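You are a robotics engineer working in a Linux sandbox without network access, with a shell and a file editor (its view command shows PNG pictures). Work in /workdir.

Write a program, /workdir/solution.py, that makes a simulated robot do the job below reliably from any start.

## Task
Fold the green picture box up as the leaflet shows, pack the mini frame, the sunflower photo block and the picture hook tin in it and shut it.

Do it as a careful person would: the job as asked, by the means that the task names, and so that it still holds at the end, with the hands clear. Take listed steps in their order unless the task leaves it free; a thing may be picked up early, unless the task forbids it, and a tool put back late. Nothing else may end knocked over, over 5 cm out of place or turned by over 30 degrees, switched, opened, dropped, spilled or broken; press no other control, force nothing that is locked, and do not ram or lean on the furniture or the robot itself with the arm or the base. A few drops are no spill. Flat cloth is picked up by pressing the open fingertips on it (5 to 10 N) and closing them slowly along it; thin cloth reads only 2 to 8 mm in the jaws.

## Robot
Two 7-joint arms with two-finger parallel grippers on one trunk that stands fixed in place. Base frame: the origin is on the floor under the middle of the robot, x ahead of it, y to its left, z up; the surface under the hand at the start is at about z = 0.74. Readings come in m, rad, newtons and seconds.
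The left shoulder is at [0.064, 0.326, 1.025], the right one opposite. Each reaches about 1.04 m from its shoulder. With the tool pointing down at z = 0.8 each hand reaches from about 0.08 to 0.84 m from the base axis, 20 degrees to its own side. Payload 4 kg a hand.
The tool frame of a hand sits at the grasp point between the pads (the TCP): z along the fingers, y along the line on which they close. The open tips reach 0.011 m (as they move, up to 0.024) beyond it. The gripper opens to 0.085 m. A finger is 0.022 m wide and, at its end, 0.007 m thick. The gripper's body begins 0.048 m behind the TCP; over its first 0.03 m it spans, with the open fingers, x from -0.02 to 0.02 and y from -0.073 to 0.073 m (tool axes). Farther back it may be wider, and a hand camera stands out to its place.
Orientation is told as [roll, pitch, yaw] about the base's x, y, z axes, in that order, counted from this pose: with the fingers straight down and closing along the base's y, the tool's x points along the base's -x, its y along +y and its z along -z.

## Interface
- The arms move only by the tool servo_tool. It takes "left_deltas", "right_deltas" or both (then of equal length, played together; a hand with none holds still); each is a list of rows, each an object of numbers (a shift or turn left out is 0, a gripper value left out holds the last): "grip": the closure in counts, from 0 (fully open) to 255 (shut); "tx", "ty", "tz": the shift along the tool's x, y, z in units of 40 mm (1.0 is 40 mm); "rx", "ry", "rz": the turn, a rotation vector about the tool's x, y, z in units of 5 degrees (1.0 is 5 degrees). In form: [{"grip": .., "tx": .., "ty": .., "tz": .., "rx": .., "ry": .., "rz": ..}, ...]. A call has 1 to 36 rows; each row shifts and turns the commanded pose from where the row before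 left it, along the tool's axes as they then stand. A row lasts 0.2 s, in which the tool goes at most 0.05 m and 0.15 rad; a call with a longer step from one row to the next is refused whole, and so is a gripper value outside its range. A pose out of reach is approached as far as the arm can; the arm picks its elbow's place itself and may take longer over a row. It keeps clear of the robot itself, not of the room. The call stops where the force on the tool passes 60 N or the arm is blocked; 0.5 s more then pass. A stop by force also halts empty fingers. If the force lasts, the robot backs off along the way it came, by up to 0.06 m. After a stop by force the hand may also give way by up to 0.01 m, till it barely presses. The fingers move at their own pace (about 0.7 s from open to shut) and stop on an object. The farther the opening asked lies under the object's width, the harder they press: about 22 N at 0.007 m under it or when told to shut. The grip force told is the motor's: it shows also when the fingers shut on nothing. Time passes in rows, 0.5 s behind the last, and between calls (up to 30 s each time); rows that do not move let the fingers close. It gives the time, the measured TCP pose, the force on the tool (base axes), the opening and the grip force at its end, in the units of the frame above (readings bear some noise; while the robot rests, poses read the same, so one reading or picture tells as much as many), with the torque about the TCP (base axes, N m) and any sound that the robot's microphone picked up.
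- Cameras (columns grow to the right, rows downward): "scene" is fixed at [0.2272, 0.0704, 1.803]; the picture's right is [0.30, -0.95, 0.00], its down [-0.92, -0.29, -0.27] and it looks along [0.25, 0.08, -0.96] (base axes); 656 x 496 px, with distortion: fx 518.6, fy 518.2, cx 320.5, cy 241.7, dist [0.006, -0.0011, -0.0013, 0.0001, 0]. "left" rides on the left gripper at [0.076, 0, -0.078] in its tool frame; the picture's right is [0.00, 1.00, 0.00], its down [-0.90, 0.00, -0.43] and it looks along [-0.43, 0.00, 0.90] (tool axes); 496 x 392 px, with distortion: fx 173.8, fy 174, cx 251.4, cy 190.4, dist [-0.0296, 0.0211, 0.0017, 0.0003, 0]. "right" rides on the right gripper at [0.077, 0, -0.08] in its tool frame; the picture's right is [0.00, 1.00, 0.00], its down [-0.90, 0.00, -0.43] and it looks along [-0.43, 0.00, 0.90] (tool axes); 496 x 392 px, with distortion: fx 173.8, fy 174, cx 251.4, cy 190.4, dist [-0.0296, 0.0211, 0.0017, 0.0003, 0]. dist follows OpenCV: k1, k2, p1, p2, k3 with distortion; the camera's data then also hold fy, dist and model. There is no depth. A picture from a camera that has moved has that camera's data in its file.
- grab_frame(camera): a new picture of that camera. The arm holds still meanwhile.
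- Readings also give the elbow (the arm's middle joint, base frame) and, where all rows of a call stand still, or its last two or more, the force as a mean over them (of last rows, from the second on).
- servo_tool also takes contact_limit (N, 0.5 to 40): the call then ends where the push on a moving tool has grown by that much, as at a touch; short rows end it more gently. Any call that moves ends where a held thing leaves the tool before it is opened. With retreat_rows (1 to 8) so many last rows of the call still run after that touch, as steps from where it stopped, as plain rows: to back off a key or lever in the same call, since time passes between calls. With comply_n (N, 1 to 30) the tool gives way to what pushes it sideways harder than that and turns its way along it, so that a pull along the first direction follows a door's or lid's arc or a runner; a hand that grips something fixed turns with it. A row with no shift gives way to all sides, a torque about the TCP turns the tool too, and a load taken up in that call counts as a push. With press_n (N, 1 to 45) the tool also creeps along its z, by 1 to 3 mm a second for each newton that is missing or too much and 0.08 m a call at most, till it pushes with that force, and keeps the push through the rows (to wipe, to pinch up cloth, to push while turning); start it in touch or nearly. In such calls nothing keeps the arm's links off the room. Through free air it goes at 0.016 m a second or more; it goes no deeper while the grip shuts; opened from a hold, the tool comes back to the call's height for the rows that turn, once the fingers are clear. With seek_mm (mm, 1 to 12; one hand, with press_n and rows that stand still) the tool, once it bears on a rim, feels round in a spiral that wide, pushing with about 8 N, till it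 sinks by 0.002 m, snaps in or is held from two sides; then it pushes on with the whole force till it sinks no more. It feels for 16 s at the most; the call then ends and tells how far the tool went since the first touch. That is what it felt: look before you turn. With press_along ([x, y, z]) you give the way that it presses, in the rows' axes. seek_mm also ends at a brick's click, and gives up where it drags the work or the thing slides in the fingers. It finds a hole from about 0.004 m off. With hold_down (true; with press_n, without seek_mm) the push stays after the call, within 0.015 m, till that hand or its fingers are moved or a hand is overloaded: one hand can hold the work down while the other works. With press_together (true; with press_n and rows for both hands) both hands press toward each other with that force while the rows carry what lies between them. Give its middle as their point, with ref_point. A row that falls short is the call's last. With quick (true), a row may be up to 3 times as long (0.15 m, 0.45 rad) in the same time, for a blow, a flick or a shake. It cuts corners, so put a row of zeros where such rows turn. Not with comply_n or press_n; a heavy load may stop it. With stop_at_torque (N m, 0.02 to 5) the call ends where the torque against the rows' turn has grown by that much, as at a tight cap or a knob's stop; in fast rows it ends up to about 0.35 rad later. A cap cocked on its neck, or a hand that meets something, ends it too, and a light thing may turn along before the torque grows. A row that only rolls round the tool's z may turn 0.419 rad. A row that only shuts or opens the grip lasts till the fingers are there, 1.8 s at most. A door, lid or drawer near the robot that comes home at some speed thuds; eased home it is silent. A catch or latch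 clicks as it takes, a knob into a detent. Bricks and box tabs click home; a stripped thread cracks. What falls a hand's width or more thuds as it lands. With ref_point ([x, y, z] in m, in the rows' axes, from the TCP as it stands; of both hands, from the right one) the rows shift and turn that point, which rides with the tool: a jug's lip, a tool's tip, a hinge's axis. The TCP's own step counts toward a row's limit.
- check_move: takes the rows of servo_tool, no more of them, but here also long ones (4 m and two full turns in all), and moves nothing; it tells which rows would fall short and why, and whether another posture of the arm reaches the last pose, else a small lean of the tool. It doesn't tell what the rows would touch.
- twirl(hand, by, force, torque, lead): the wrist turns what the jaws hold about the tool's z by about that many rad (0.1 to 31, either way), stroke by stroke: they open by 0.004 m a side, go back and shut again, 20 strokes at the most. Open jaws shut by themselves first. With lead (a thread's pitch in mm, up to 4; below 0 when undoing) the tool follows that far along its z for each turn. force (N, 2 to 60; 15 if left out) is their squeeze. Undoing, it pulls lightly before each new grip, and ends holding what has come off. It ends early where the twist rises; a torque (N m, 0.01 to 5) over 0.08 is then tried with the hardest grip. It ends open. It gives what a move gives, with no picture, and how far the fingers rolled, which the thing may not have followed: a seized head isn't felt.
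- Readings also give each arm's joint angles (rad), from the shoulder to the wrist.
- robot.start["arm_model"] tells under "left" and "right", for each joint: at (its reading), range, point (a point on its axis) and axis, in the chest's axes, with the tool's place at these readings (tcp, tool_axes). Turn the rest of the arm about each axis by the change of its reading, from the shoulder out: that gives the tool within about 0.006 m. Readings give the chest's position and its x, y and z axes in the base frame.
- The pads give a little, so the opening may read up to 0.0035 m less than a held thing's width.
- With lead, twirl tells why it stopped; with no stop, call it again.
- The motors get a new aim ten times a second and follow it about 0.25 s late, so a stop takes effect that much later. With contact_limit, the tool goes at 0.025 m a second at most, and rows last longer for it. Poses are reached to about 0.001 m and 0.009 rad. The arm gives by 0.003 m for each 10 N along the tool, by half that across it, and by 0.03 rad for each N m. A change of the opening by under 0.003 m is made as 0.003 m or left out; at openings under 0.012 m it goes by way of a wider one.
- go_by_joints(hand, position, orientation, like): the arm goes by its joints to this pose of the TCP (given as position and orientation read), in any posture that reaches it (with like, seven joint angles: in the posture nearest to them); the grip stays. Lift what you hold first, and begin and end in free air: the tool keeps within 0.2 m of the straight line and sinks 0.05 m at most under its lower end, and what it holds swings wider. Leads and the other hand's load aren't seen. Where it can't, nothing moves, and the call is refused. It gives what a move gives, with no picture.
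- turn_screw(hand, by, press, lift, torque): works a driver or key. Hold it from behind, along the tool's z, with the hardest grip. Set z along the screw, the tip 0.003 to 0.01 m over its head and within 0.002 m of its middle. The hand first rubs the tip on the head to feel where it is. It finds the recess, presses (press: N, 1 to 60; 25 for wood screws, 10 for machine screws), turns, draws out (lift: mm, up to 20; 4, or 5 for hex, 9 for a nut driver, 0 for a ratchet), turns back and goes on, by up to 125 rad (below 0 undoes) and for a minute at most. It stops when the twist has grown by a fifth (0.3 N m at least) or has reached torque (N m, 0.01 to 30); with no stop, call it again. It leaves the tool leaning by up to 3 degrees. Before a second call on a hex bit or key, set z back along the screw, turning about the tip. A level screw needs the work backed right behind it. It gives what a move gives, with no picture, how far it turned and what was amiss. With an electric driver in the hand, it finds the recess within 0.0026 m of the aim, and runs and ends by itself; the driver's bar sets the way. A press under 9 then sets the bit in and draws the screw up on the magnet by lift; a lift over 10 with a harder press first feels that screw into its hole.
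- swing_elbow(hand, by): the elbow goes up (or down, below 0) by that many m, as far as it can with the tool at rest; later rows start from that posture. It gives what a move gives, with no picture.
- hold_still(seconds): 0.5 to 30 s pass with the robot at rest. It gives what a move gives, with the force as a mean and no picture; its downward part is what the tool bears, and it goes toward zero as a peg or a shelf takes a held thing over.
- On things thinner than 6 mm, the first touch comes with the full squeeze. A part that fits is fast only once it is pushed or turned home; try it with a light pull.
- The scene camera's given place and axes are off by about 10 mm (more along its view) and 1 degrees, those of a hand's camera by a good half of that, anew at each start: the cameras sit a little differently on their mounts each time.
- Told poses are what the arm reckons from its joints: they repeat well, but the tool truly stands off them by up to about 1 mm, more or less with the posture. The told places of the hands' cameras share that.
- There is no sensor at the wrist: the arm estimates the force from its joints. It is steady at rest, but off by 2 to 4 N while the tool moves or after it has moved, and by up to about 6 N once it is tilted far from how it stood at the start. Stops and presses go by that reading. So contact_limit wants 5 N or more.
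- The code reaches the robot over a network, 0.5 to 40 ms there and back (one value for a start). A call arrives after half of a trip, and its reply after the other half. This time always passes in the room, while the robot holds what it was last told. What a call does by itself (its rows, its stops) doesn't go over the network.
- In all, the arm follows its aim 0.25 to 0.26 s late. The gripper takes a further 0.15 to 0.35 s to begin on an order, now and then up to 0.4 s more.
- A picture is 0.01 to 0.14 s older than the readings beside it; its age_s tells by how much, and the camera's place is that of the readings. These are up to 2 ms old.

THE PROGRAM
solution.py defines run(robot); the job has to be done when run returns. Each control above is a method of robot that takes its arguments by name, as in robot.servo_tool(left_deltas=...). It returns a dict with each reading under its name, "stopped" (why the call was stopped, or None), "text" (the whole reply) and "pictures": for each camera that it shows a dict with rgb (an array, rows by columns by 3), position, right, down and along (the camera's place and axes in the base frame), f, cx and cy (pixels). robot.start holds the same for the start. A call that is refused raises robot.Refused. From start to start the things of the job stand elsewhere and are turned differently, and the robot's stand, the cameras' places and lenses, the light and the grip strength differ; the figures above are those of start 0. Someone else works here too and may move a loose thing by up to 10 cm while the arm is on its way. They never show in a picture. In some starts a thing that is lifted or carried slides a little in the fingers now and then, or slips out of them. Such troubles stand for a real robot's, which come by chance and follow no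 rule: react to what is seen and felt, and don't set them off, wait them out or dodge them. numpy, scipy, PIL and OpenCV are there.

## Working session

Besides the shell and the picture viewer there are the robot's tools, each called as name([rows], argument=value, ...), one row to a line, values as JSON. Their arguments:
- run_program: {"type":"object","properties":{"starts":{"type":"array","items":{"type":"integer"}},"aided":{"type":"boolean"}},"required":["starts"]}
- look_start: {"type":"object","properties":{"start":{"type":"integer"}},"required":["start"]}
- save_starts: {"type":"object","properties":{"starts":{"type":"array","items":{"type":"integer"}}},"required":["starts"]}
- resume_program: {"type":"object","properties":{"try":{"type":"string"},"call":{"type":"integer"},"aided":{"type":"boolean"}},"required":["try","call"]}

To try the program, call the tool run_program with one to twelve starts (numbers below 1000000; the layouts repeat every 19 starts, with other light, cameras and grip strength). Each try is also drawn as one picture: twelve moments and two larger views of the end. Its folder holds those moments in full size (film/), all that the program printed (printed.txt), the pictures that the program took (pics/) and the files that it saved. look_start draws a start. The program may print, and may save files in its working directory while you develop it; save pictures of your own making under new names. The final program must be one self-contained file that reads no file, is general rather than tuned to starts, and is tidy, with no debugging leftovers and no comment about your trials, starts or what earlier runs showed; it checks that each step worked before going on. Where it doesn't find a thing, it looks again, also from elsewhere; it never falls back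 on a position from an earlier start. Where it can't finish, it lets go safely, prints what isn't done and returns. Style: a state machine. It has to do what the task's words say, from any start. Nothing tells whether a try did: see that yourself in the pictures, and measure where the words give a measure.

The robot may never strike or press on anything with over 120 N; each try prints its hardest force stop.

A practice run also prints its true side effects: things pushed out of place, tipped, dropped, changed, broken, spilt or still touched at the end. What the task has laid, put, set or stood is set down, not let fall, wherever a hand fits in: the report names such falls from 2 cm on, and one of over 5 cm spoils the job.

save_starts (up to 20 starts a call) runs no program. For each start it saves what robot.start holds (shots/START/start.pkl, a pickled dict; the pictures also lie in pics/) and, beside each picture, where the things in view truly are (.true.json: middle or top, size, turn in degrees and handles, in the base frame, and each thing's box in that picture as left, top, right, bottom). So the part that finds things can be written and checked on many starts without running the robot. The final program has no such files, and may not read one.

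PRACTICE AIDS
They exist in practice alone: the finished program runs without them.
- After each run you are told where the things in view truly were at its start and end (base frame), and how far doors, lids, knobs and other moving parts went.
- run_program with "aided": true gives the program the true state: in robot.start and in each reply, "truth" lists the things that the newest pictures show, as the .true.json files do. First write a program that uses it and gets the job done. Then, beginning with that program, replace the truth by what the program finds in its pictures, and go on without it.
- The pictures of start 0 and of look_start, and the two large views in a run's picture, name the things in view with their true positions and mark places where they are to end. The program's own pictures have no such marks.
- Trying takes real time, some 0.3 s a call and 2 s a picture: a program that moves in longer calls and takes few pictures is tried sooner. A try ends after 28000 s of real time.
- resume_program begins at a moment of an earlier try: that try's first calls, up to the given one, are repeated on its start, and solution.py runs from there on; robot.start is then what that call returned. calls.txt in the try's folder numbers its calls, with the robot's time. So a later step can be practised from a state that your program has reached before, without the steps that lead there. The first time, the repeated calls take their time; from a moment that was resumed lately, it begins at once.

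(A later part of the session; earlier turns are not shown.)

View /workdir/tmp/sc0.png

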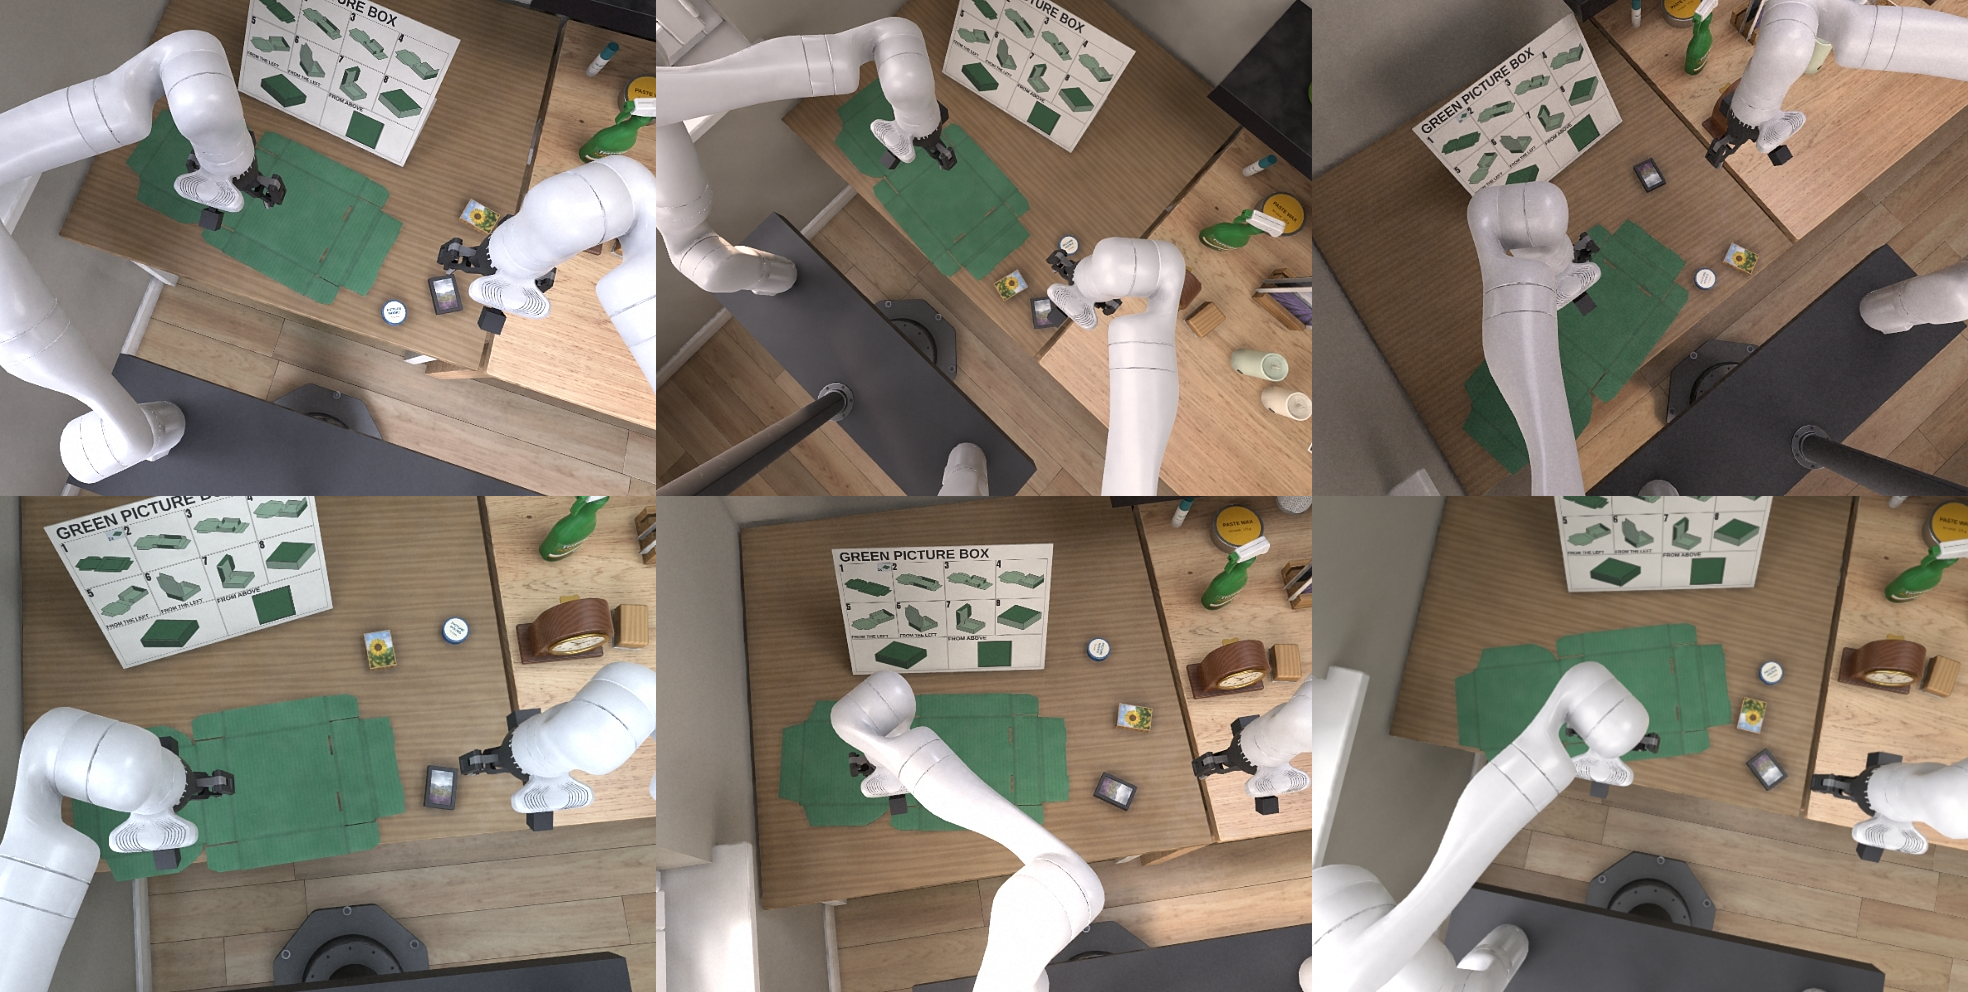

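View /workdir/tmp/leaf.png

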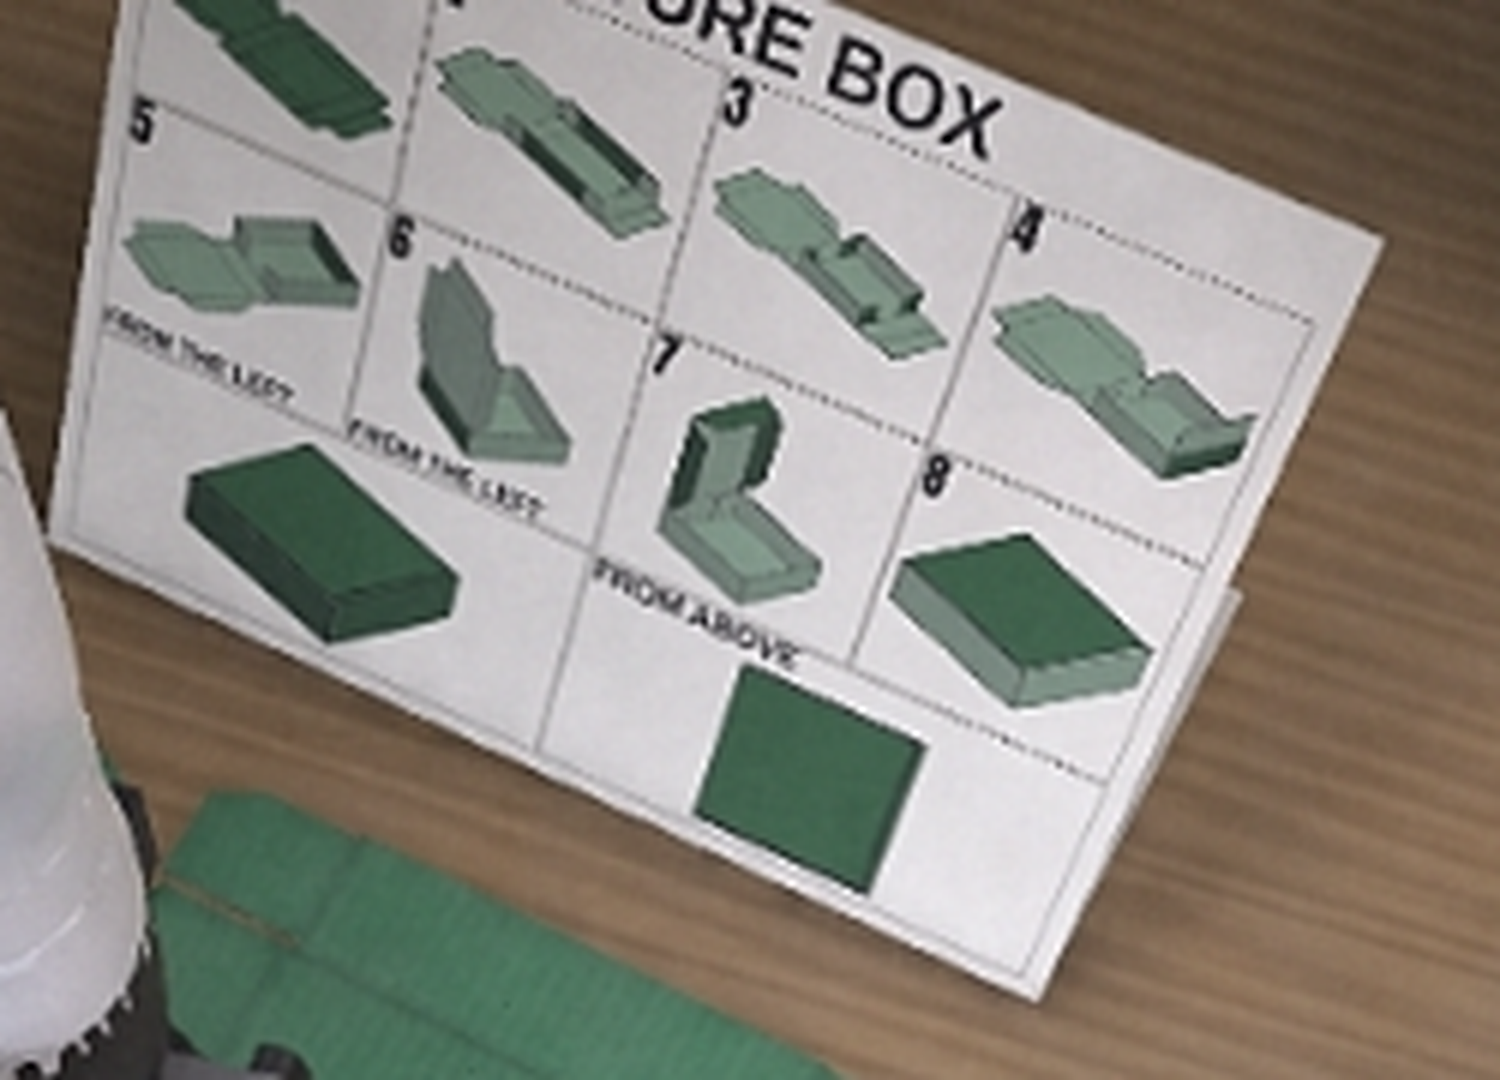

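View /workdir/tmp/sc6.png

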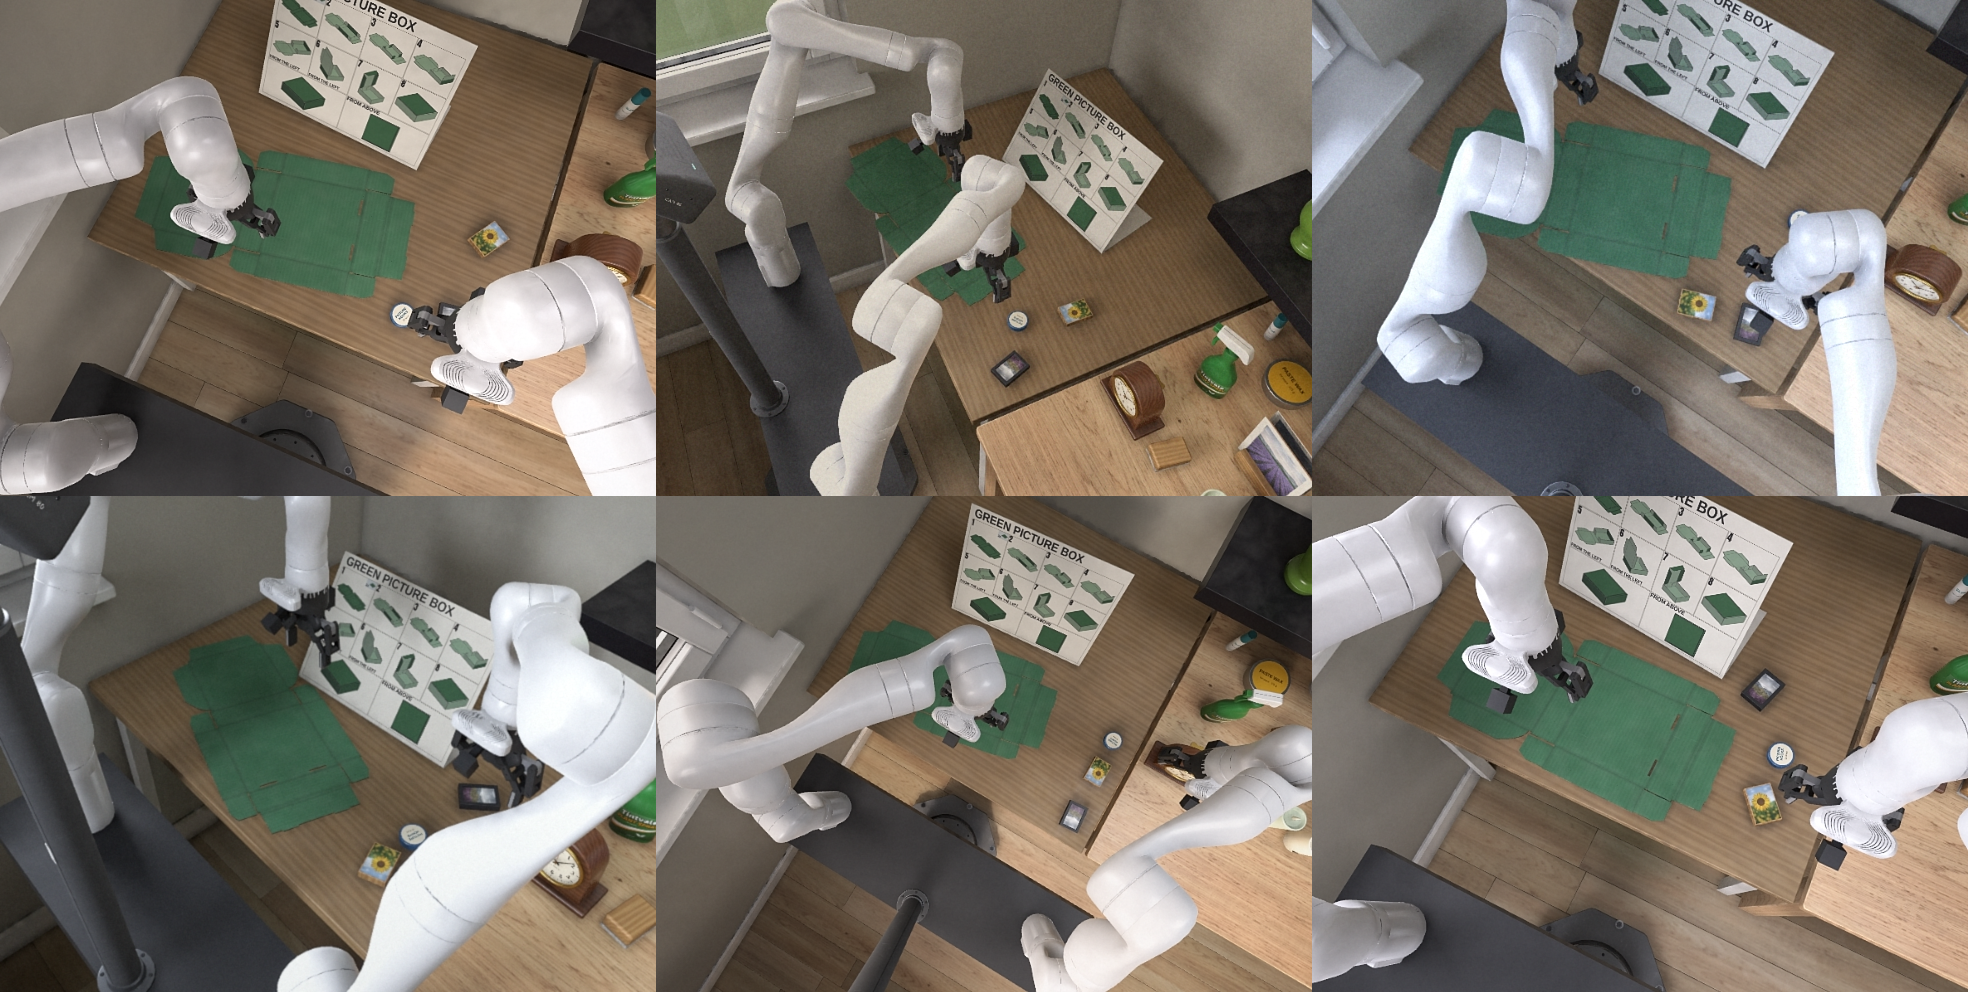

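View /workdir/tmp/sc12.png

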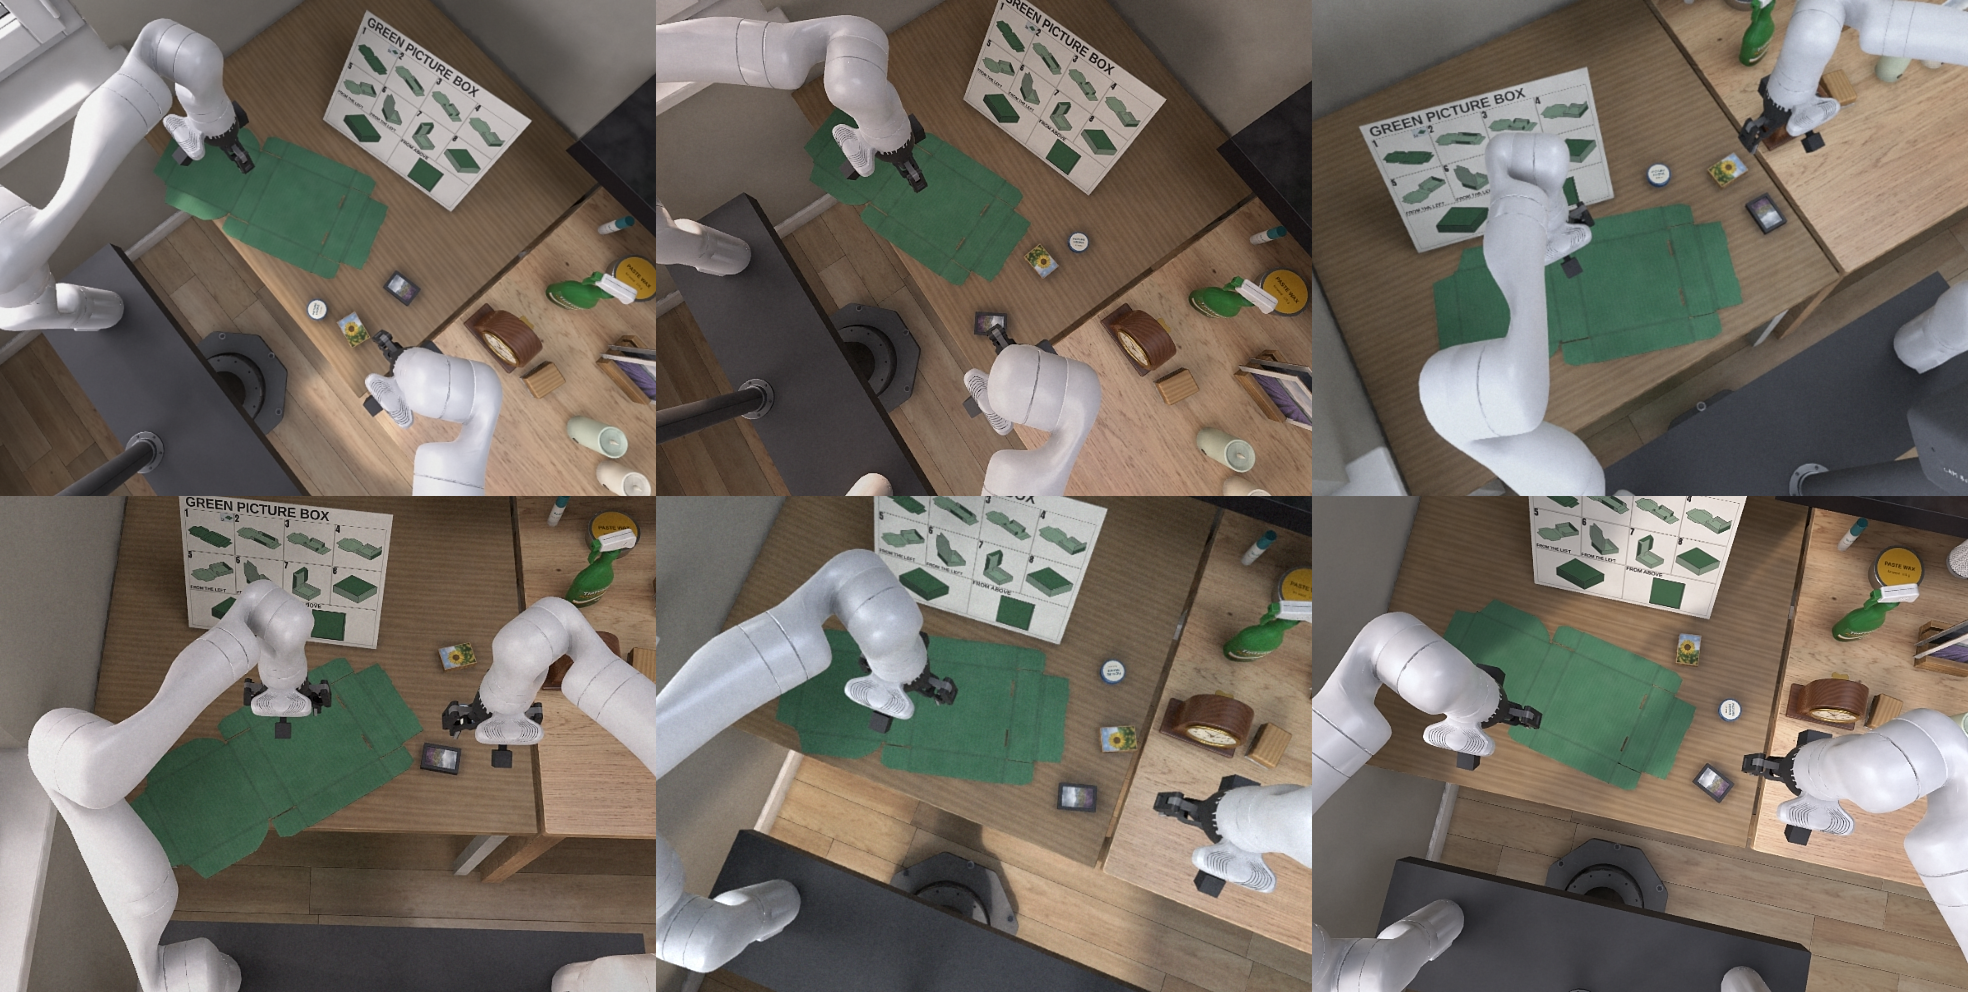

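```bash
cd /workdir && cat > tmp/geo.py <<'E'
import json,numpy as np,pickle
for s in range(19):
    T={}
    for c in ['scene','left','right']:
        for t in json.load(open(f'shots/{s}/pics/000_{c}.true.json'))['things']: T[t['name']]=t
    b=T['green picture box']; c=np.array(b['centre'])
    d=pickle.load(open(f'shots/{s}/start.pkl','rb'))
    print('==',s,b['centre'],b['size'],b['yaw'],b['foot_top_z'],T.get('green picture box inside',{}).get('size'), 'chest',d['chest position'],d['chest axes'][0], 'L',d['left_position'],'R',d['right_position'])
    print('   sh',d['arm_model']['left']['point'][0],d['arm_model']['right']['point'][0],d['left_joint angles'],d['right_joint angles'], d['pictures']['scene']['position'])
    for n,t in T.items():
        if not n.startswith('green'): print('    ',n,t['centre'],t.get('size'),t.get('yaw'))
E
python3 tmp/geo.py
```

```text
== 0 [0.552, 0.218, 0.741] [0.193, 0.203, 0.003] -10.0 [0.74, 0.743] [0.166, 0.166] chest [0.0001, 0.0001, 1.0248] [1.0, -0.0002, 0.0] L [0.4705, 0.272, 1.0331] R [0.4455, -0.1158, 1.0703]
   sh [0.06, 0.33, -0.1284] [0.06, -0.33, -0.1284] [2.395, -0.822, 1.436, 1.611, 0.817, 1.642, 2.197] [0.143, 0.363, -0.536, 1.388, 0.185, 1.442, 2.466] [0.2272 0.0704 1.803 ]
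     mini frame [0.479, -0.131, 0.748] [0.054, 0.076, 0.016] -62.0
     sunflower photo block [0.664, -0.159, 0.748] [0.052, 0.072, 0.016] -14.0
     picture hook tin [0.409, -0.04, 0.748] [0.051, 0.051, 0.016] -66.0
== 1 [0.508, 0.149, 0.741] [0.193, 0.203, 0.003] -6.0 [0.74, 0.743] [0.166, 0.166] chest [0.0002, -0.0002, 1.0247] [1.0, -0.0002, 0.0] L [0.5071, 0.1945, 1.0031] R [0.5032, -0.205, 1.0146]
   sh [0.06, 0.33, -0.1284] [0.06, -0.33, -0.1284] [-0.134, 0.499, -0.674, 1.457, 0.314, 1.295, 2.574] [-0.3, 0.559, -0.956, 1.449, 0.457, 1.37, 2.466] [ 0.3385 -0.0965  1.8179]
     mini frame [0.45, -0.227, 0.748] [0.054, 0.076, 0.016] -40.0
     sunflower photo block [0.444, -0.121, 0.748] [0.052, 0.072, 0.016] -107.0
     picture hook tin [0.622, -0.161, 0.748] [0.051, 0.051, 0.016] -15.0
== 2 [0.461, 0.18, 0.741] [0.193, 0.203, 0.003] 14.0 [0.74, 0.743] [0.166, 0.166] chest [-0.0001, 0.0, 1.0247] [1.0, 0.0, 0.0] L [0.5033, 0.2055, 1.0396] R [0.5061, -0.1986, 1.0224]
   sh [0.06, 0.33, -0.1284] [0.06, -0.33, -0.1284] [-0.173, 0.463, -0.707, 1.396, 0.298, 1.391, 2.608] [-0.257, 0.545, -0.906, 1.415, 0.428, 1.386, 2.485] [0.2984 0.2057 1.8091]
     mini frame [0.658, -0.119, 0.748] [0.054, 0.076, 0.016] 80.0
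     sunflower photo block [0.352, -0.155, 0.748] [0.052, 0.072, 0.016] -65.0
     picture hook tin [0.366, -0.056, 0.748] [0.051, 0.051, 0.016] -59.0
     mantel clock [0.65, -0.395, 0.809] [0.156, 0.08, 0.138] -90.0
     winding key [0.7, -0.395, 0.818] None None
== 3 [0.533, 0.106, 0.741] [0.193, 0.203, 0.003] 3.0 [0.74, 0.743] [0.166, 0.166] chest [-0.0, -0.0003, 1.0248] [1.0, -0.0002, 0.0] L [0.4951, 0.2241, 1.0488] R [0.495, -0.2233, 0.9983]
   sh [0.06, 0.33, -0.1284] [0.06, -0.33, -0.1284] [-0.058, 0.374, -0.431, 1.426, 0.155, 1.375, 2.763] [-0.389, 0.572, -1.028, 1.527, 0.499, 1.326, 2.45] [0.4035 0.0478 1.8432]
     mini frame [0.491, -0.18, 0.748] [0.054, 0.076, 0.016] -103.0
     sunflower photo block [0.765, -0.099, 0.748] [0.052, 0.072, 0.016] -86.0
     picture hook tin [0.789, -0.248, 0.748] [0.051, 0.051, 0.016] -133.0
== 4 [0.597, 0.294, 0.741] [0.193, 0.203, 0.003] -7.0 [0.74, 0.743] [0.166, 0.166] chest [0.0, 0.0001, 1.0247] [1.0, 0.0, 0.0] L [0.5234, 0.418, 1.0348] R [0.4418, -0.1258, 1.0469]
   sh [0.06, 0.33, -0.1284] [0.06, -0.33, -0.1284] [0.419, 0.527, 1.016, 1.41, -0.445, 1.447, -2.557] [0.016, 0.386, -0.693, 1.471, 0.246, 1.374, 2.419] [0.2333 0.3397 2.1529]
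     mini frame [0.484, -0.004, 0.748] [0.054, 0.076, 0.016] 146.0
     sunflower photo block [0.636, -0.077, 0.748] [0.052, 0.072, 0.016] -18.0
     picture hook tin [0.804, -0.032, 0.748] [0.051, 0.051, 0.016] 157.0
     mantel clock [0.7, -0.295, 0.809] [0.156, 0.08, 0.138] -90.0
== 5 [0.647, 0.175, 0.741] [0.193, 0.203, 0.003] 17.0 [0.74, 0.743] [0.166, 0.166] chest [-0.0, 0.0001, 1.025] [1.0, -0.0002, 0.0] L [0.514, 0.1763, 1.0195] R [0.502, -0.2083, 1.0442]
   sh [0.06, 0.33, -0.1284] [0.06, -0.33, -0.1284] [-0.089, 0.517, -0.684, 1.377, 0.325, 1.361, 2.545] [-0.284, 0.511, -0.913, 1.389, 0.401, 1.431, 2.522] [0.4554 0.131  1.8316]
     mini frame [0.537, -0.145, 0.748] [0.054, 0.076, 0.016] 138.0
     sunflower photo block [0.647, -0.092, 0.748] [0.052, 0.072, 0.016] 87.0
     picture hook tin [0.75, -0.118, 0.748] [0.051, 0.051, 0.016] -48.0
== 6 [0.626, 0.141, 0.741] [0.193, 0.203, 0.003] 10.0 [0.74, 0.743] [0.166, 0.166] chest [0.0, -0.0003, 1.0246] [1.0, -0.0002, 0.0] L [0.4972, 0.22, 1.0021] R [0.4315, -0.158, 1.0712]
   sh [0.06, 0.33, -0.1284] [0.06, -0.33, -0.1284] [-0.454, 0.682, -1.25, 1.508, 0.651, 1.419, 2.314] [-0.159, 0.34, -0.833, 1.482, 0.251, 1.431, 2.463] [2.915e-01 1.100e-03 1.789e+00]
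     mini frame [0.525, -0.208, 0.748] [0.054, 0.076, 0.016] -82.0
     sunflower photo block [0.731, -0.229, 0.748] [0.052, 0.072, 0.016] -123.0
     picture hook tin [0.502, -0.111, 0.748] [0.051, 0.051, 0.016] -25.0
== 7 [0.503, 0.269, 0.741] [0.193, 0.203, 0.003] 13.0 [0.74, 0.743] [0.166, 0.166] chest [-0.0, -0.0003, 1.0249] [1.0, 0.0, 0.0] L [0.5232, 0.2988, 0.9817] R [0.4514, -0.088, 1.0623]
   sh [0.06, 0.33, -0.1284] [0.06, -0.33, -0.1284] [-0.503, 0.597, -0.946, 1.51, 0.496, 1.288, 2.641] [0.276, 0.396, -0.422, 1.346, 0.161, 1.435, 2.45] [ 0.1142 -0.7681  2.2596]
     mini frame [0.482, -0.156, 0.748] [0.054, 0.076, 0.016] 107.0
     sunflower photo block [0.694, -0.084, 0.748] [0.052, 0.072, 0.016] 87.0
     picture hook tin [0.554, -0.049, 0.748] [0.051, 0.051, 0.016] 126.0
== 8 [0.521, 0.24, 0.741] [0.193, 0.203, 0.003] 22.0 [0.74, 0.743] [0.166, 0.166] chest [-0.0001, 0.0002, 1.0247] [1.0, -0.0002, 0.0] L [0.5741, 0.4146, 0.9808] R [0.451, -0.0911, 1.0649]
   sh [0.06, 0.33, -0.1284] [0.06, -0.33, -0.1284] [0.269, 0.628, 0.782, 1.34, -0.438, 1.347, -2.63] [0.286, 0.387, -0.396, 1.347, 0.148, 1.436, 2.464] [0.1739 0.0068 2.1197]
     mini frame [0.439, -0.12, 0.748] [0.054, 0.076, 0.016] -73.0
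     sunflower photo block [0.411, -0.007, 0.748] [0.052, 0.072, 0.016] -160.0
     picture hook tin [0.679, -0.094, 0.748] [0.051, 0.051, 0.016] 25.0
== 9 [0.442, 0.236, 0.741] [0.193, 0.203, 0.003] -18.0 [0.74, 0.743] [0.166, 0.166] chest [0.0001, 0.0001, 1.0249] [1.0, -0.0002, 0.0] L [0.5037, 0.2023, 0.9779] R [0.4919, -0.2308, 0.9775]
   sh [0.06, 0.33, -0.1284] [0.06, -0.33, -0.1284] [-0.206, 0.534, -0.766, 1.529, 0.384, 1.234, 2.525] [-0.403, 0.578, -1.007, 1.588, 0.508, 1.258, 2.45] [-0.1711 -0.5744  1.7618]
     mini frame [0.641, -0.14, 0.748] [0.054, 0.076, 0.016] -137.0
     sunflower photo block [0.386, -0.121, 0.748] [0.052, 0.072, 0.016] 110.0
     picture hook tin [0.474, -0.119, 0.748] [0.051, 0.051, 0.016] 168.0
     minute hand [0.567, -0.354, 0.826] None None
     mantel clock [0.6, -0.345, 0.809] [0.156, 0.08, 0.138] -90.0
== 10 [0.545, 0.139, 0.741] [0.193, 0.203, 0.003] 11.0 [0.74, 0.743] [0.166, 0.166] chest [0.0002, -0.0002, 1.0248] [1.0, -0.0002, 0.0] L [0.4498, 0.0961, 1.0417] R [0.5757, -0.3628, 0.9867]
   sh [0.06, 0.33, -0.1284] [0.06, -0.33, -0.1284] [0.241, 0.394, -0.443, 1.419, 0.169, 1.365, 2.452] [0.438, 0.653, 0.923, 1.346, -0.515, 1.389, -2.669] [0.3246 0.0099 1.837 ]
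     mini frame [0.379, -0.264, 0.748] [0.054, 0.076, 0.016] 94.0
     sunflower photo block [0.523, -0.263, 0.748] [0.052, 0.072, 0.016] 89.0
     picture hook tin [0.624, -0.259, 0.748] [0.051, 0.051, 0.016] 84.0
     mantel clock [0.65, -0.445, 0.809] [0.156, 0.08, 0.138] -90.0
     winding key [0.7, -0.445, 0.818] None None
     small spray bottle trigger [0.829, -0.441, 0.92] None None
     felt buffing block [0.66, -0.58, 0.757] [0.08, 0.054, 0.034] -10.0
     small spray bottle [0.84, -0.47, 0.852] [0.099, 0.052, 0.225] -70.0
== 11 [0.576, 0.144, 0.741] [0.193, 0.203, 0.003] -1.0 [0.74, 0.743] [0.166, 0.166] chest [0.0001, 0.0, 1.0247] [1.0, -0.0002, 0.0] L [0.4965, 0.2208, 1.0281] R [0.5006, -0.2125, 0.9968]
   sh [0.06, 0.33, -0.1284] [0.06, -0.33, -0.1284] [-0.126, 0.412, -0.55, 1.464, 0.216, 1.326, 2.702] [-0.284, 0.532, -0.869, 1.508, 0.415, 1.293, 2.51] [ 0.2737 -0.0373  1.6972]
     mini frame [0.767, -0.085, 0.748] [0.054, 0.076, 0.016] -109.0
     sunflower photo block [0.544, -0.168, 0.748] [0.052, 0.072, 0.016] -52.0
     picture hook tin [0.65, -0.166, 0.748] [0.051, 0.051, 0.016] 13.0
== 12 [0.598, 0.225, 0.741] [0.193, 0.203, 0.003] 26.0 [0.74, 0.743] [0.166, 0.166] chest [0.0, 0.0001, 1.0248] [1.0, 0.0, 0.0] L [0.5264, 0.3406, 0.9886] R [0.5069, -0.1948, 0.988]
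   sh [0.06, 0.33, -0.1284] [0.06, -0.33, -0.1284] [0.506, 0.503, 0.833, 1.529, -0.382, 1.278, -2.766] [-0.237, 0.571, -0.873, 1.485, 0.445, 1.292, 2.463] [ 0.4476 -0.053   1.7887]
     mini frame [0.654, -0.105, 0.748] [0.054, 0.076, 0.016] 11.0
     sunflower photo block [0.495, -0.104, 0.748] [0.052, 0.072, 0.016] -10.0
     picture hook tin [0.459, -0.009, 0.748] [0.051, 0.051, 0.016] 38.0
     mantel clock [0.75, -0.345, 0.809] [0.156, 0.08, 0.138] -90.0
== 13 [0.561, 0.14, 0.741] [0.193, 0.203, 0.003] 21.0 [0.74, 0.743] [0.166, 0.166] chest [0.0001, 0.0002, 1.0248] [1.0, -0.0002, 0.0] L [0.5189, 0.1608, 1.0262] R [0.481, -0.2533, 1.0475]
   sh [0.06, 0.33, -0.1284] [0.06, -0.33, -0.1284] [-0.054, 0.541, -0.696, 1.323, 0.34, 1.4, 2.513] [-0.569, 0.583, -1.278, 1.478, 0.559, 1.489, 2.436] [ 0.4581 -0.1696  1.7875]
     mini frame [0.492, -0.173, 0.748] [0.054, 0.076, 0.016] -128.0
     sunflower photo block [0.681, -0.121, 0.748] [0.052, 0.072, 0.016] -176.0
     picture hook tin [0.785, -0.135, 0.748] [0.051, 0.051, 0.016] -40.0
== 14 [0.455, 0.093, 0.741] [0.193, 0.203, 0.003] -18.0 [0.74, 0.743] [0.166, 0.166] chest [-0.0001, 0.0, 1.0247] [1.0, -0.0002, 0.0] L [0.4997, 0.2127, 0.9921] R [0.495, -0.2248, 0.9937]
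   sh [0.06, 0.33, -0.1284] [0.06, -0.33, -0.1284] [-0.171, 0.476, -0.658, 1.524, 0.3, 1.244, 2.613] [-0.408, 0.592, -1.063, 1.541, 0.529, 1.323, 2.428] [0.0868 0.2972 2.0589]
     mini frame [0.441, -0.227, 0.748] [0.054, 0.076, 0.016] 90.0
     sunflower photo block [0.564, -0.21, 0.748] [0.052, 0.072, 0.016] -175.0
     picture hook tin [0.629, -0.077, 0.748] [0.051, 0.051, 0.016] -111.0
     mantel clock [0.6, -0.395, 0.809] [0.156, 0.08, 0.138] -90.0
== 15 [0.53, 0.164, 0.741] [0.193, 0.203, 0.003] 32.0 [0.74, 0.743] [0.166, 0.166] chest [-0.0001, 0.0001, 1.0248] [1.0, 0.0, 0.0] L [0.505, 0.2011, 0.9822] R [0.4435, -0.1219, 1.0451]
   sh [0.06, 0.33, -0.1284] [0.06, -0.33, -0.1284] [-0.232, 0.552, -0.824, 1.513, 0.417, 1.258, 2.494] [0.08, 0.377, -0.604, 1.466, 0.215, 1.365, 2.445] [0.0296 0.1144 2.0837]
     mini frame [0.499, -0.097, 0.748] [0.054, 0.076, 0.016] 171.0
     sunflower photo block [0.733, -0.139, 0.748] [0.052, 0.072, 0.016] 14.0
     picture hook tin [0.594, -0.146, 0.748] [0.051, 0.051, 0.016] -43.0
== 16 [0.564, 0.129, 0.741] [0.193, 0.203, 0.003] 14.0 [0.74, 0.743] [0.166, 0.166] chest [-0.0001, -0.0001, 1.0247] [1.0, -0.0002, 0.0] L [0.511, 0.1867, 1.0081] R [0.4666, -0.2783, 1.0405]
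   sh [0.06, 0.33, -0.1284] [0.06, -0.33, -0.1284] [-0.079, 0.496, -0.614, 1.426, 0.288, 1.311, 2.587] [-0.702, 0.641, -1.438, 1.552, 0.635, 1.506, 2.388] [0.3385 0.0058 1.7834]
     mini frame [0.471, -0.153, 0.748] [0.054, 0.076, 0.016] 16.0
     sunflower photo block [0.615, -0.192, 0.748] [0.052, 0.072, 0.016] 24.0
     picture hook tin [0.748, -0.136, 0.748] [0.051, 0.051, 0.016] 117.0
     mantel clock [0.7, -0.345, 0.809] [0.156, 0.08, 0.138] -90.0
== 17 [0.591, 0.112, 0.741] [0.193, 0.203, 0.003] -12.0 [0.74, 0.743] [0.166, 0.166] chest [0.0001, 0.0, 1.0248] [1.0, -0.0002, 0.0] L [0.4928, 0.229, 1.027] R [0.4914, -0.2325, 1.0659]
   sh [0.06, 0.33, -0.1284] [0.06, -0.33, -0.1284] [-0.171, 0.405, -0.588, 1.485, 0.227, 1.319, 2.705] [-0.463, 0.56, -1.185, 1.384, 0.515, 1.531, 2.457] [0.4102 0.0023 1.7897]
     mini frame [0.476, -0.184, 0.748] [0.054, 0.076, 0.016] -27.0
     sunflower photo block [0.765, -0.069, 0.748] [0.052, 0.072, 0.016] -85.0
     picture hook tin [0.647, -0.189, 0.748] [0.051, 0.051, 0.016] -167.0
     mantel clock [0.7, -0.395, 0.809] [0.156, 0.08, 0.138] -90.0
== 18 [0.528, 0.163, 0.741] [0.193, 0.203, 0.003] 6.0 [0.74, 0.743] [0.166, 0.166] chest [0.0, 0.0001, 1.0246] [1.0, -0.0002, 0.0] L [0.562, 0.2787, 0.9743] R [0.487, -0.2409, 1.0175]
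   sh [0.06, 0.33, -0.1284] [0.06, -0.33, -0.1284] [-0.389, 0.682, -0.897, 1.377, 0.532, 1.333, 2.621] [-0.456, 0.532, -1.056, 1.525, 0.469, 1.358, 2.499] [0.3571 0.0256 1.7936]
     mini frame [0.666, -0.154, 0.748] [0.054, 0.076, 0.016] 20.0
     sunflower photo block [0.5, -0.125, 0.748] [0.052, 0.072, 0.016] 136.0
     picture hook tin [0.443, -0.233, 0.748] [0.051, 0.051, 0.016] -172.0
     mantel clock [0.7, -0.395, 0.809] [0.156, 0.08, 0.138] -90.0
```

```bash
cd /workdir && cat > tmp/geo2.py <<'E'
import json,numpy as np,pickle,collections
np.set_printoptions(precision=4,suppress=True)
acc=collections.defaultdict(lambda:collections.defaultdict(list))
poses={}
for s in range(19):
    T={}
    for c in ['scene','left','right']:
        for t in json.load(open(f'shots/{s}/pics/000_{c}.true.json'))['things']: T[t['name']]=t
    b=T['green picture box']; c=np.array(b['centre'])
    d=np.array(T['green picture box lid']['centre'])-np.array(T['green picture box inner wall']['centre'])
    yaw=np.arctan2(d[1],d[0])-np.pi/2
    poses[s]=(c[0],c[1],yaw)
    R=np.array([[np.cos(yaw),-np.sin(yaw),0],[np.sin(yaw),np.cos(yaw),0],[0,0,1]])
    for n,t in T.items():
        if n.startswith('green'):
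            for k in ['centre','pivot','top']:
                if k in t: acc[n][k].append(R.T@(np.array(t[k])-c))
            if 'handles' in t: acc[n]['h'].append(R.T@(np.array(t['handles'][0])-c))
            if 'axis' in t: acc[n]['axis'].append(R.T@np.array(t['axis'])); acc[n]['now'].append([t['now']]+t['shut_open'])
for n in sorted(acc):
    print(n)
    for k,v in acc[n].items(): print('    ',k,len(v),np.mean(v,0),np.std(v,0))
pickle.dump(poses,open('tmp/poses.pkl','wb'))
E
python3 tmp/geo2.py
cat > tmp/rect.py <<'E'
import numpy as np,cv2,pickle
def project(p,P):
    d=P-p['position']; z=d@p['along']; x=(d@p['right'])/z; y=(d@p['down'])/z
    k1,k2,p1,p2,k3=p['dist']; r2=x*x+y*y; g=1+k1*r2+k2*r2*r2+k3*r2**3
    xd=x*g+2*p1*x*y+p2*(r2+2*x*x); yd=y*g+p1*(r2+2*y*y)+2*p2*x*y
    return np.stack([p['f']*xd+p['cx'],p['fy']*yd+p['cy']],-1)
if __name__=='__main__':
    poses=pickle.load(open('tmp/poses.pkl','rb'))
    rows=[]
    for s,cam in [(3,'scene'),(11,'scene'),(9,'scene'),(7,'left')]:
        d=pickle.load(open(f'shots/{s}/start.pkl','rb')); x,y,yaw=poses[s]
        V,U=np.meshgrid(np.arange(0.43,-0.25,-0.0007),np.arange(0.18,-0.18,-0.0007))
        P=np.stack([x+U*np.cos(yaw)-V*np.sin(yaw),y+U*np.sin(yaw)+V*np.cos(yaw),0*U+0.743],-1)
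        q=project(d['pictures'][cam],P).astype(np.float32)
        rows.append(cv2.remap(d['pictures'][cam]['rgb'],q[...,0],q[...,1],cv2.INTER_CUBIC))
    cv2.imwrite('tmp/rect.png',np.vstack([np.hstack(rows[:2]),np.hstack(rows[2:])])[...,::-1])
E
python3 tmp/rect.py
```

```text
Traceback (most recent call last):
  File "/workdir/tmp/geo2.py", line 10, in <module>
    d=np.array(T['green picture box lid']['centre'])-np.array(T['green picture box inner wall']['centre'])
               ~^^^^^^^^^^^^^^^^^^^^^^^^^
KeyError: 'green picture box lid'
Traceback (most recent call last):
  File "/workdir/tmp/rect.py", line 8, in <module>
    poses=pickle.load(open('tmp/poses.pkl','rb'))
                      ~~~~^^^^^^^^^^^^^^^^^^^^^^
FileNotFoundError: [Errno 2] No such file or directory: 'tmp/poses.pkl'
```

View /workdir/tmp/rect.png

```text
The path /workdir/tmp/rect.png does not exist. Please provide a valid path.
```

```bash
cd /workdir && sed -i "s/T\['green picture box lid'\]\['centre'\]/T.get('green picture box lid',T.get('green picture box back wall'))['centre']/" tmp/geo2.py && python3 tmp/geo2.py && python3 tmp/rect.py
```

```text
Traceback (most recent call last):
  File "/workdir/tmp/geo2.py", line 10, in <module>
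    d=np.array(T.get('green picture box lid',T.get('green picture box back wall'))['centre'])-np.array(T['green picture box inner wall']['centre'])
                                                                                                       ~^^^^^^^^^^^^^^^^^^^^^^^^^^^^^^^^
KeyError: 'green picture box inner wall'
```

View /workdir/tmp/rect.png

```text
The path /workdir/tmp/rect.png does not exist. Please provide a valid path.
```

```bash
cd /workdir && python3 - <<'E'
s=open('tmp/geo2.py').read().split('\n')
s[9]="    L=[np.array(T['green picture box '+k]['centre']) for k in ['lid','back wall','front wall','wall top','inner wall'] if 'green picture box '+k in T]; d=L[0]-L[-1]"
open('tmp/geo2.py','w').write('\n'.join(s))
E
python3 tmp/geo2.py && python3 tmp/rect.py
```

```text
green picture box
     centre 19 [0. 0. 0.] [0. 0. 0.]
green picture box back wall
     centre 19 [-0.0001  0.1282  0.    ] [0.0003 0.0004 0.    ]
     pivot 19 [0.     0.1017 0.    ] [0.0004 0.0005 0.    ]
     axis 19 [0.9994 0.0004 0.    ] [0.0027 0.0027 0.    ]
     now 19 [ 0. 90.  0.] [0. 0. 0.]
green picture box front wall
     centre 16 [ 0.0002 -0.1282  0.    ] [0.0004 0.0004 0.    ]
     pivot 16 [ 0.0001 -0.1015  0.    ] [0.0004 0.0004 0.    ]
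     axis 16 [-0.9994 -0.0002  0.    ] [0.0028 0.0026 0.    ]
     now 16 [ 0. 90.  0.] [0. 0. 0.]
green picture box inner wall
     centre 12 [-0.     -0.1875  0.    ] [0.0004 0.0004 0.    ]
     pivot 12 [ 0.0001 -0.1614  0.    ] [0.0004 0.0003 0.    ]
     h 12 [ 0.0001 -0.2056  0.    ] [0.0003 0.0005 0.    ]
     axis 12 [-1.0001  0.0003  0.    ] [0.0029 0.0025 0.    ]
     now 12 [ 0. 90.  0.] [0. 0. 0.]
green picture box inside
     top 19 [0.0002 0.0017 0.002 ] [0.0004 0.0005 0.    ]
green picture box leaflet
     centre 2 [ 0.2929 -0.0375  0.132 ] [0.0053 0.0729 0.    ]
green picture box left back ear
     centre 18 [-0.123   0.1274  0.    ] [0.0003 0.0005 0.    ]
     pivot 18 [-0.1237  0.0981  0.    ] [0.0004 0.0005 0.    ]
     h 18 [-0.1125  0.1501  0.    ] [0.0004 0.0005 0.    ]
     axis 18 [0.9992 0.0006 0.    ] [0.0026 0.0027 0.    ]
     now 18 [ 0. 90.  0.] [0. 0. 0.]
green picture box left front ear
     centre 15 [-0.1228 -0.1277  0.    ] [0.0004 0.0005 0.    ]
     pivot 15 [-0.1236 -0.0983  0.    ] [0.0004 0.0003 0.    ]
     h 15 [-0.1123 -0.1503  0.    ] [0.0004 0.0004 0.    ]
     axis 15 [-0.9994 -0.001   0.    ] [0.0028 0.0026 0.    ]
     now 15 [ 0. 90.  0.] [0. 0. 0.]
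green picture box left lid wing
     centre 12 [-0.1131  0.2547  0.    ] [0.0005 0.0003 0.    ]
     pivot 12 [-0.092   0.2512  0.    ] [0.0004 0.0004 0.    ]
     h 12 [-0.1291  0.2671  0.    ] [0.0003 0.0005 0.    ]
     axis 12 [-0.0013  0.9993  0.    ] [0.0024 0.0026 0.    ]
     now 12 [ 0. 90.  0.] [0. 0. 0.]
green picture box left side
     centre 18 [-0.1232 -0.0001  0.    ] [0.0004 0.0005 0.    ]
     pivot 18 [-0.0964 -0.0002  0.    ] [0.0003 0.0005 0.    ]
     axis 18 [-0.0001  0.9993  0.    ] [0.0024 0.0027 0.    ]
     now 18 [ 0. 90.  0.] [0. 0. 0.]
green picture box lid
     centre 16 [-0.0001  0.2513  0.    ] [0.0004 0.0003 0.    ]
     pivot 16 [-0.0001  0.1546  0.    ] [0.0004 0.0004 0.    ]
     axis 16 [0.9993 0.001  0.    ] [0.0028 0.0025 0.    ]
     now 16 [ 0. 90.  0.] [0. 0. 0.]
green picture box lid flap
     centre 2 [-0.0011  0.3697  0.    ] [0.0002 0.0002 0.    ]
     pivot 2 [-0.001   0.3473  0.    ] [0.0005 0.0002 0.    ]
     h 2 [-0.0008  0.3843  0.    ] [0.0001 0.0005 0.    ]
     axis 2 [0.9992 0.003  0.    ] [0.0017 0.0027 0.    ]
     now 2 [ 0. 90.  0.] [0. 0. 0.]
green picture box right back ear
     centre 18 [0.123  0.1275 0.    ] [0.0003 0.0004 0.    ]
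     pivot 18 [0.1238 0.0983 0.    ] [0.0003 0.0005 0.    ]
     h 18 [0.1187 0.1504 0.    ] [0.0004 0.0004 0.    ]
     axis 18 [0.9994 0.0005 0.    ] [0.0027 0.0027 0.    ]
     now 18 [ 0. 90.  0.] [0. 0. 0.]
green picture box right front ear
     centre 9 [ 0.1231 -0.1274  0.    ] [0.0003 0.0005 0.    ]
     pivot 9 [ 0.1237 -0.0982  0.    ] [0.0004 0.0004 0.    ]
     h 9 [ 0.1188 -0.1502  0.    ] [0.0005 0.0004 0.    ]
     axis 9 [-0.9994  0.0001  0.    ] [0.0027 0.003  0.    ]
     now 9 [ 0. 90.  0.] [0. 0. 0.]
green picture box right lid wing
     centre 6 [0.1125 0.255  0.    ] [0.0003 0.0005 0.    ]
     pivot 6 [0.0918 0.2512 0.    ] [0.0004 0.0005 0.    ]
     h 6 [0.1287 0.2671 0.    ] [0.0004 0.0004 0.    ]
     axis 6 [ 0.002  -0.9981  0.    ] [0.0024 0.0017 0.    ]
     now 6 [ 0. 90.  0.] [0. 0. 0.]
green picture box right side
     centre 17 [0.1231 0.0001 0.    ] [0.0004 0.0005 0.    ]
     pivot 17 [0.0966 0.0001 0.    ] [0.0003 0.0004 0.    ]
     axis 17 [ 0.0005 -0.9994  0.    ] [0.0028 0.0028 0.    ]
     now 17 [ 0. 90.  0.] [0. 0. 0.]
green picture box wall top
     centre 14 [ 0.0001 -0.1583  0.    ] [0.0004 0.0003 0.    ]
     pivot 14 [ 0.0002 -0.1544  0.    ] [0.0004 0.0003 0.    ]
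     axis 14 [-0.9997 -0.0001  0.    ] [0.0029 0.0027 0.    ]
     now 14 [ 0. 90.  0.] [0. 0. 0.]
```

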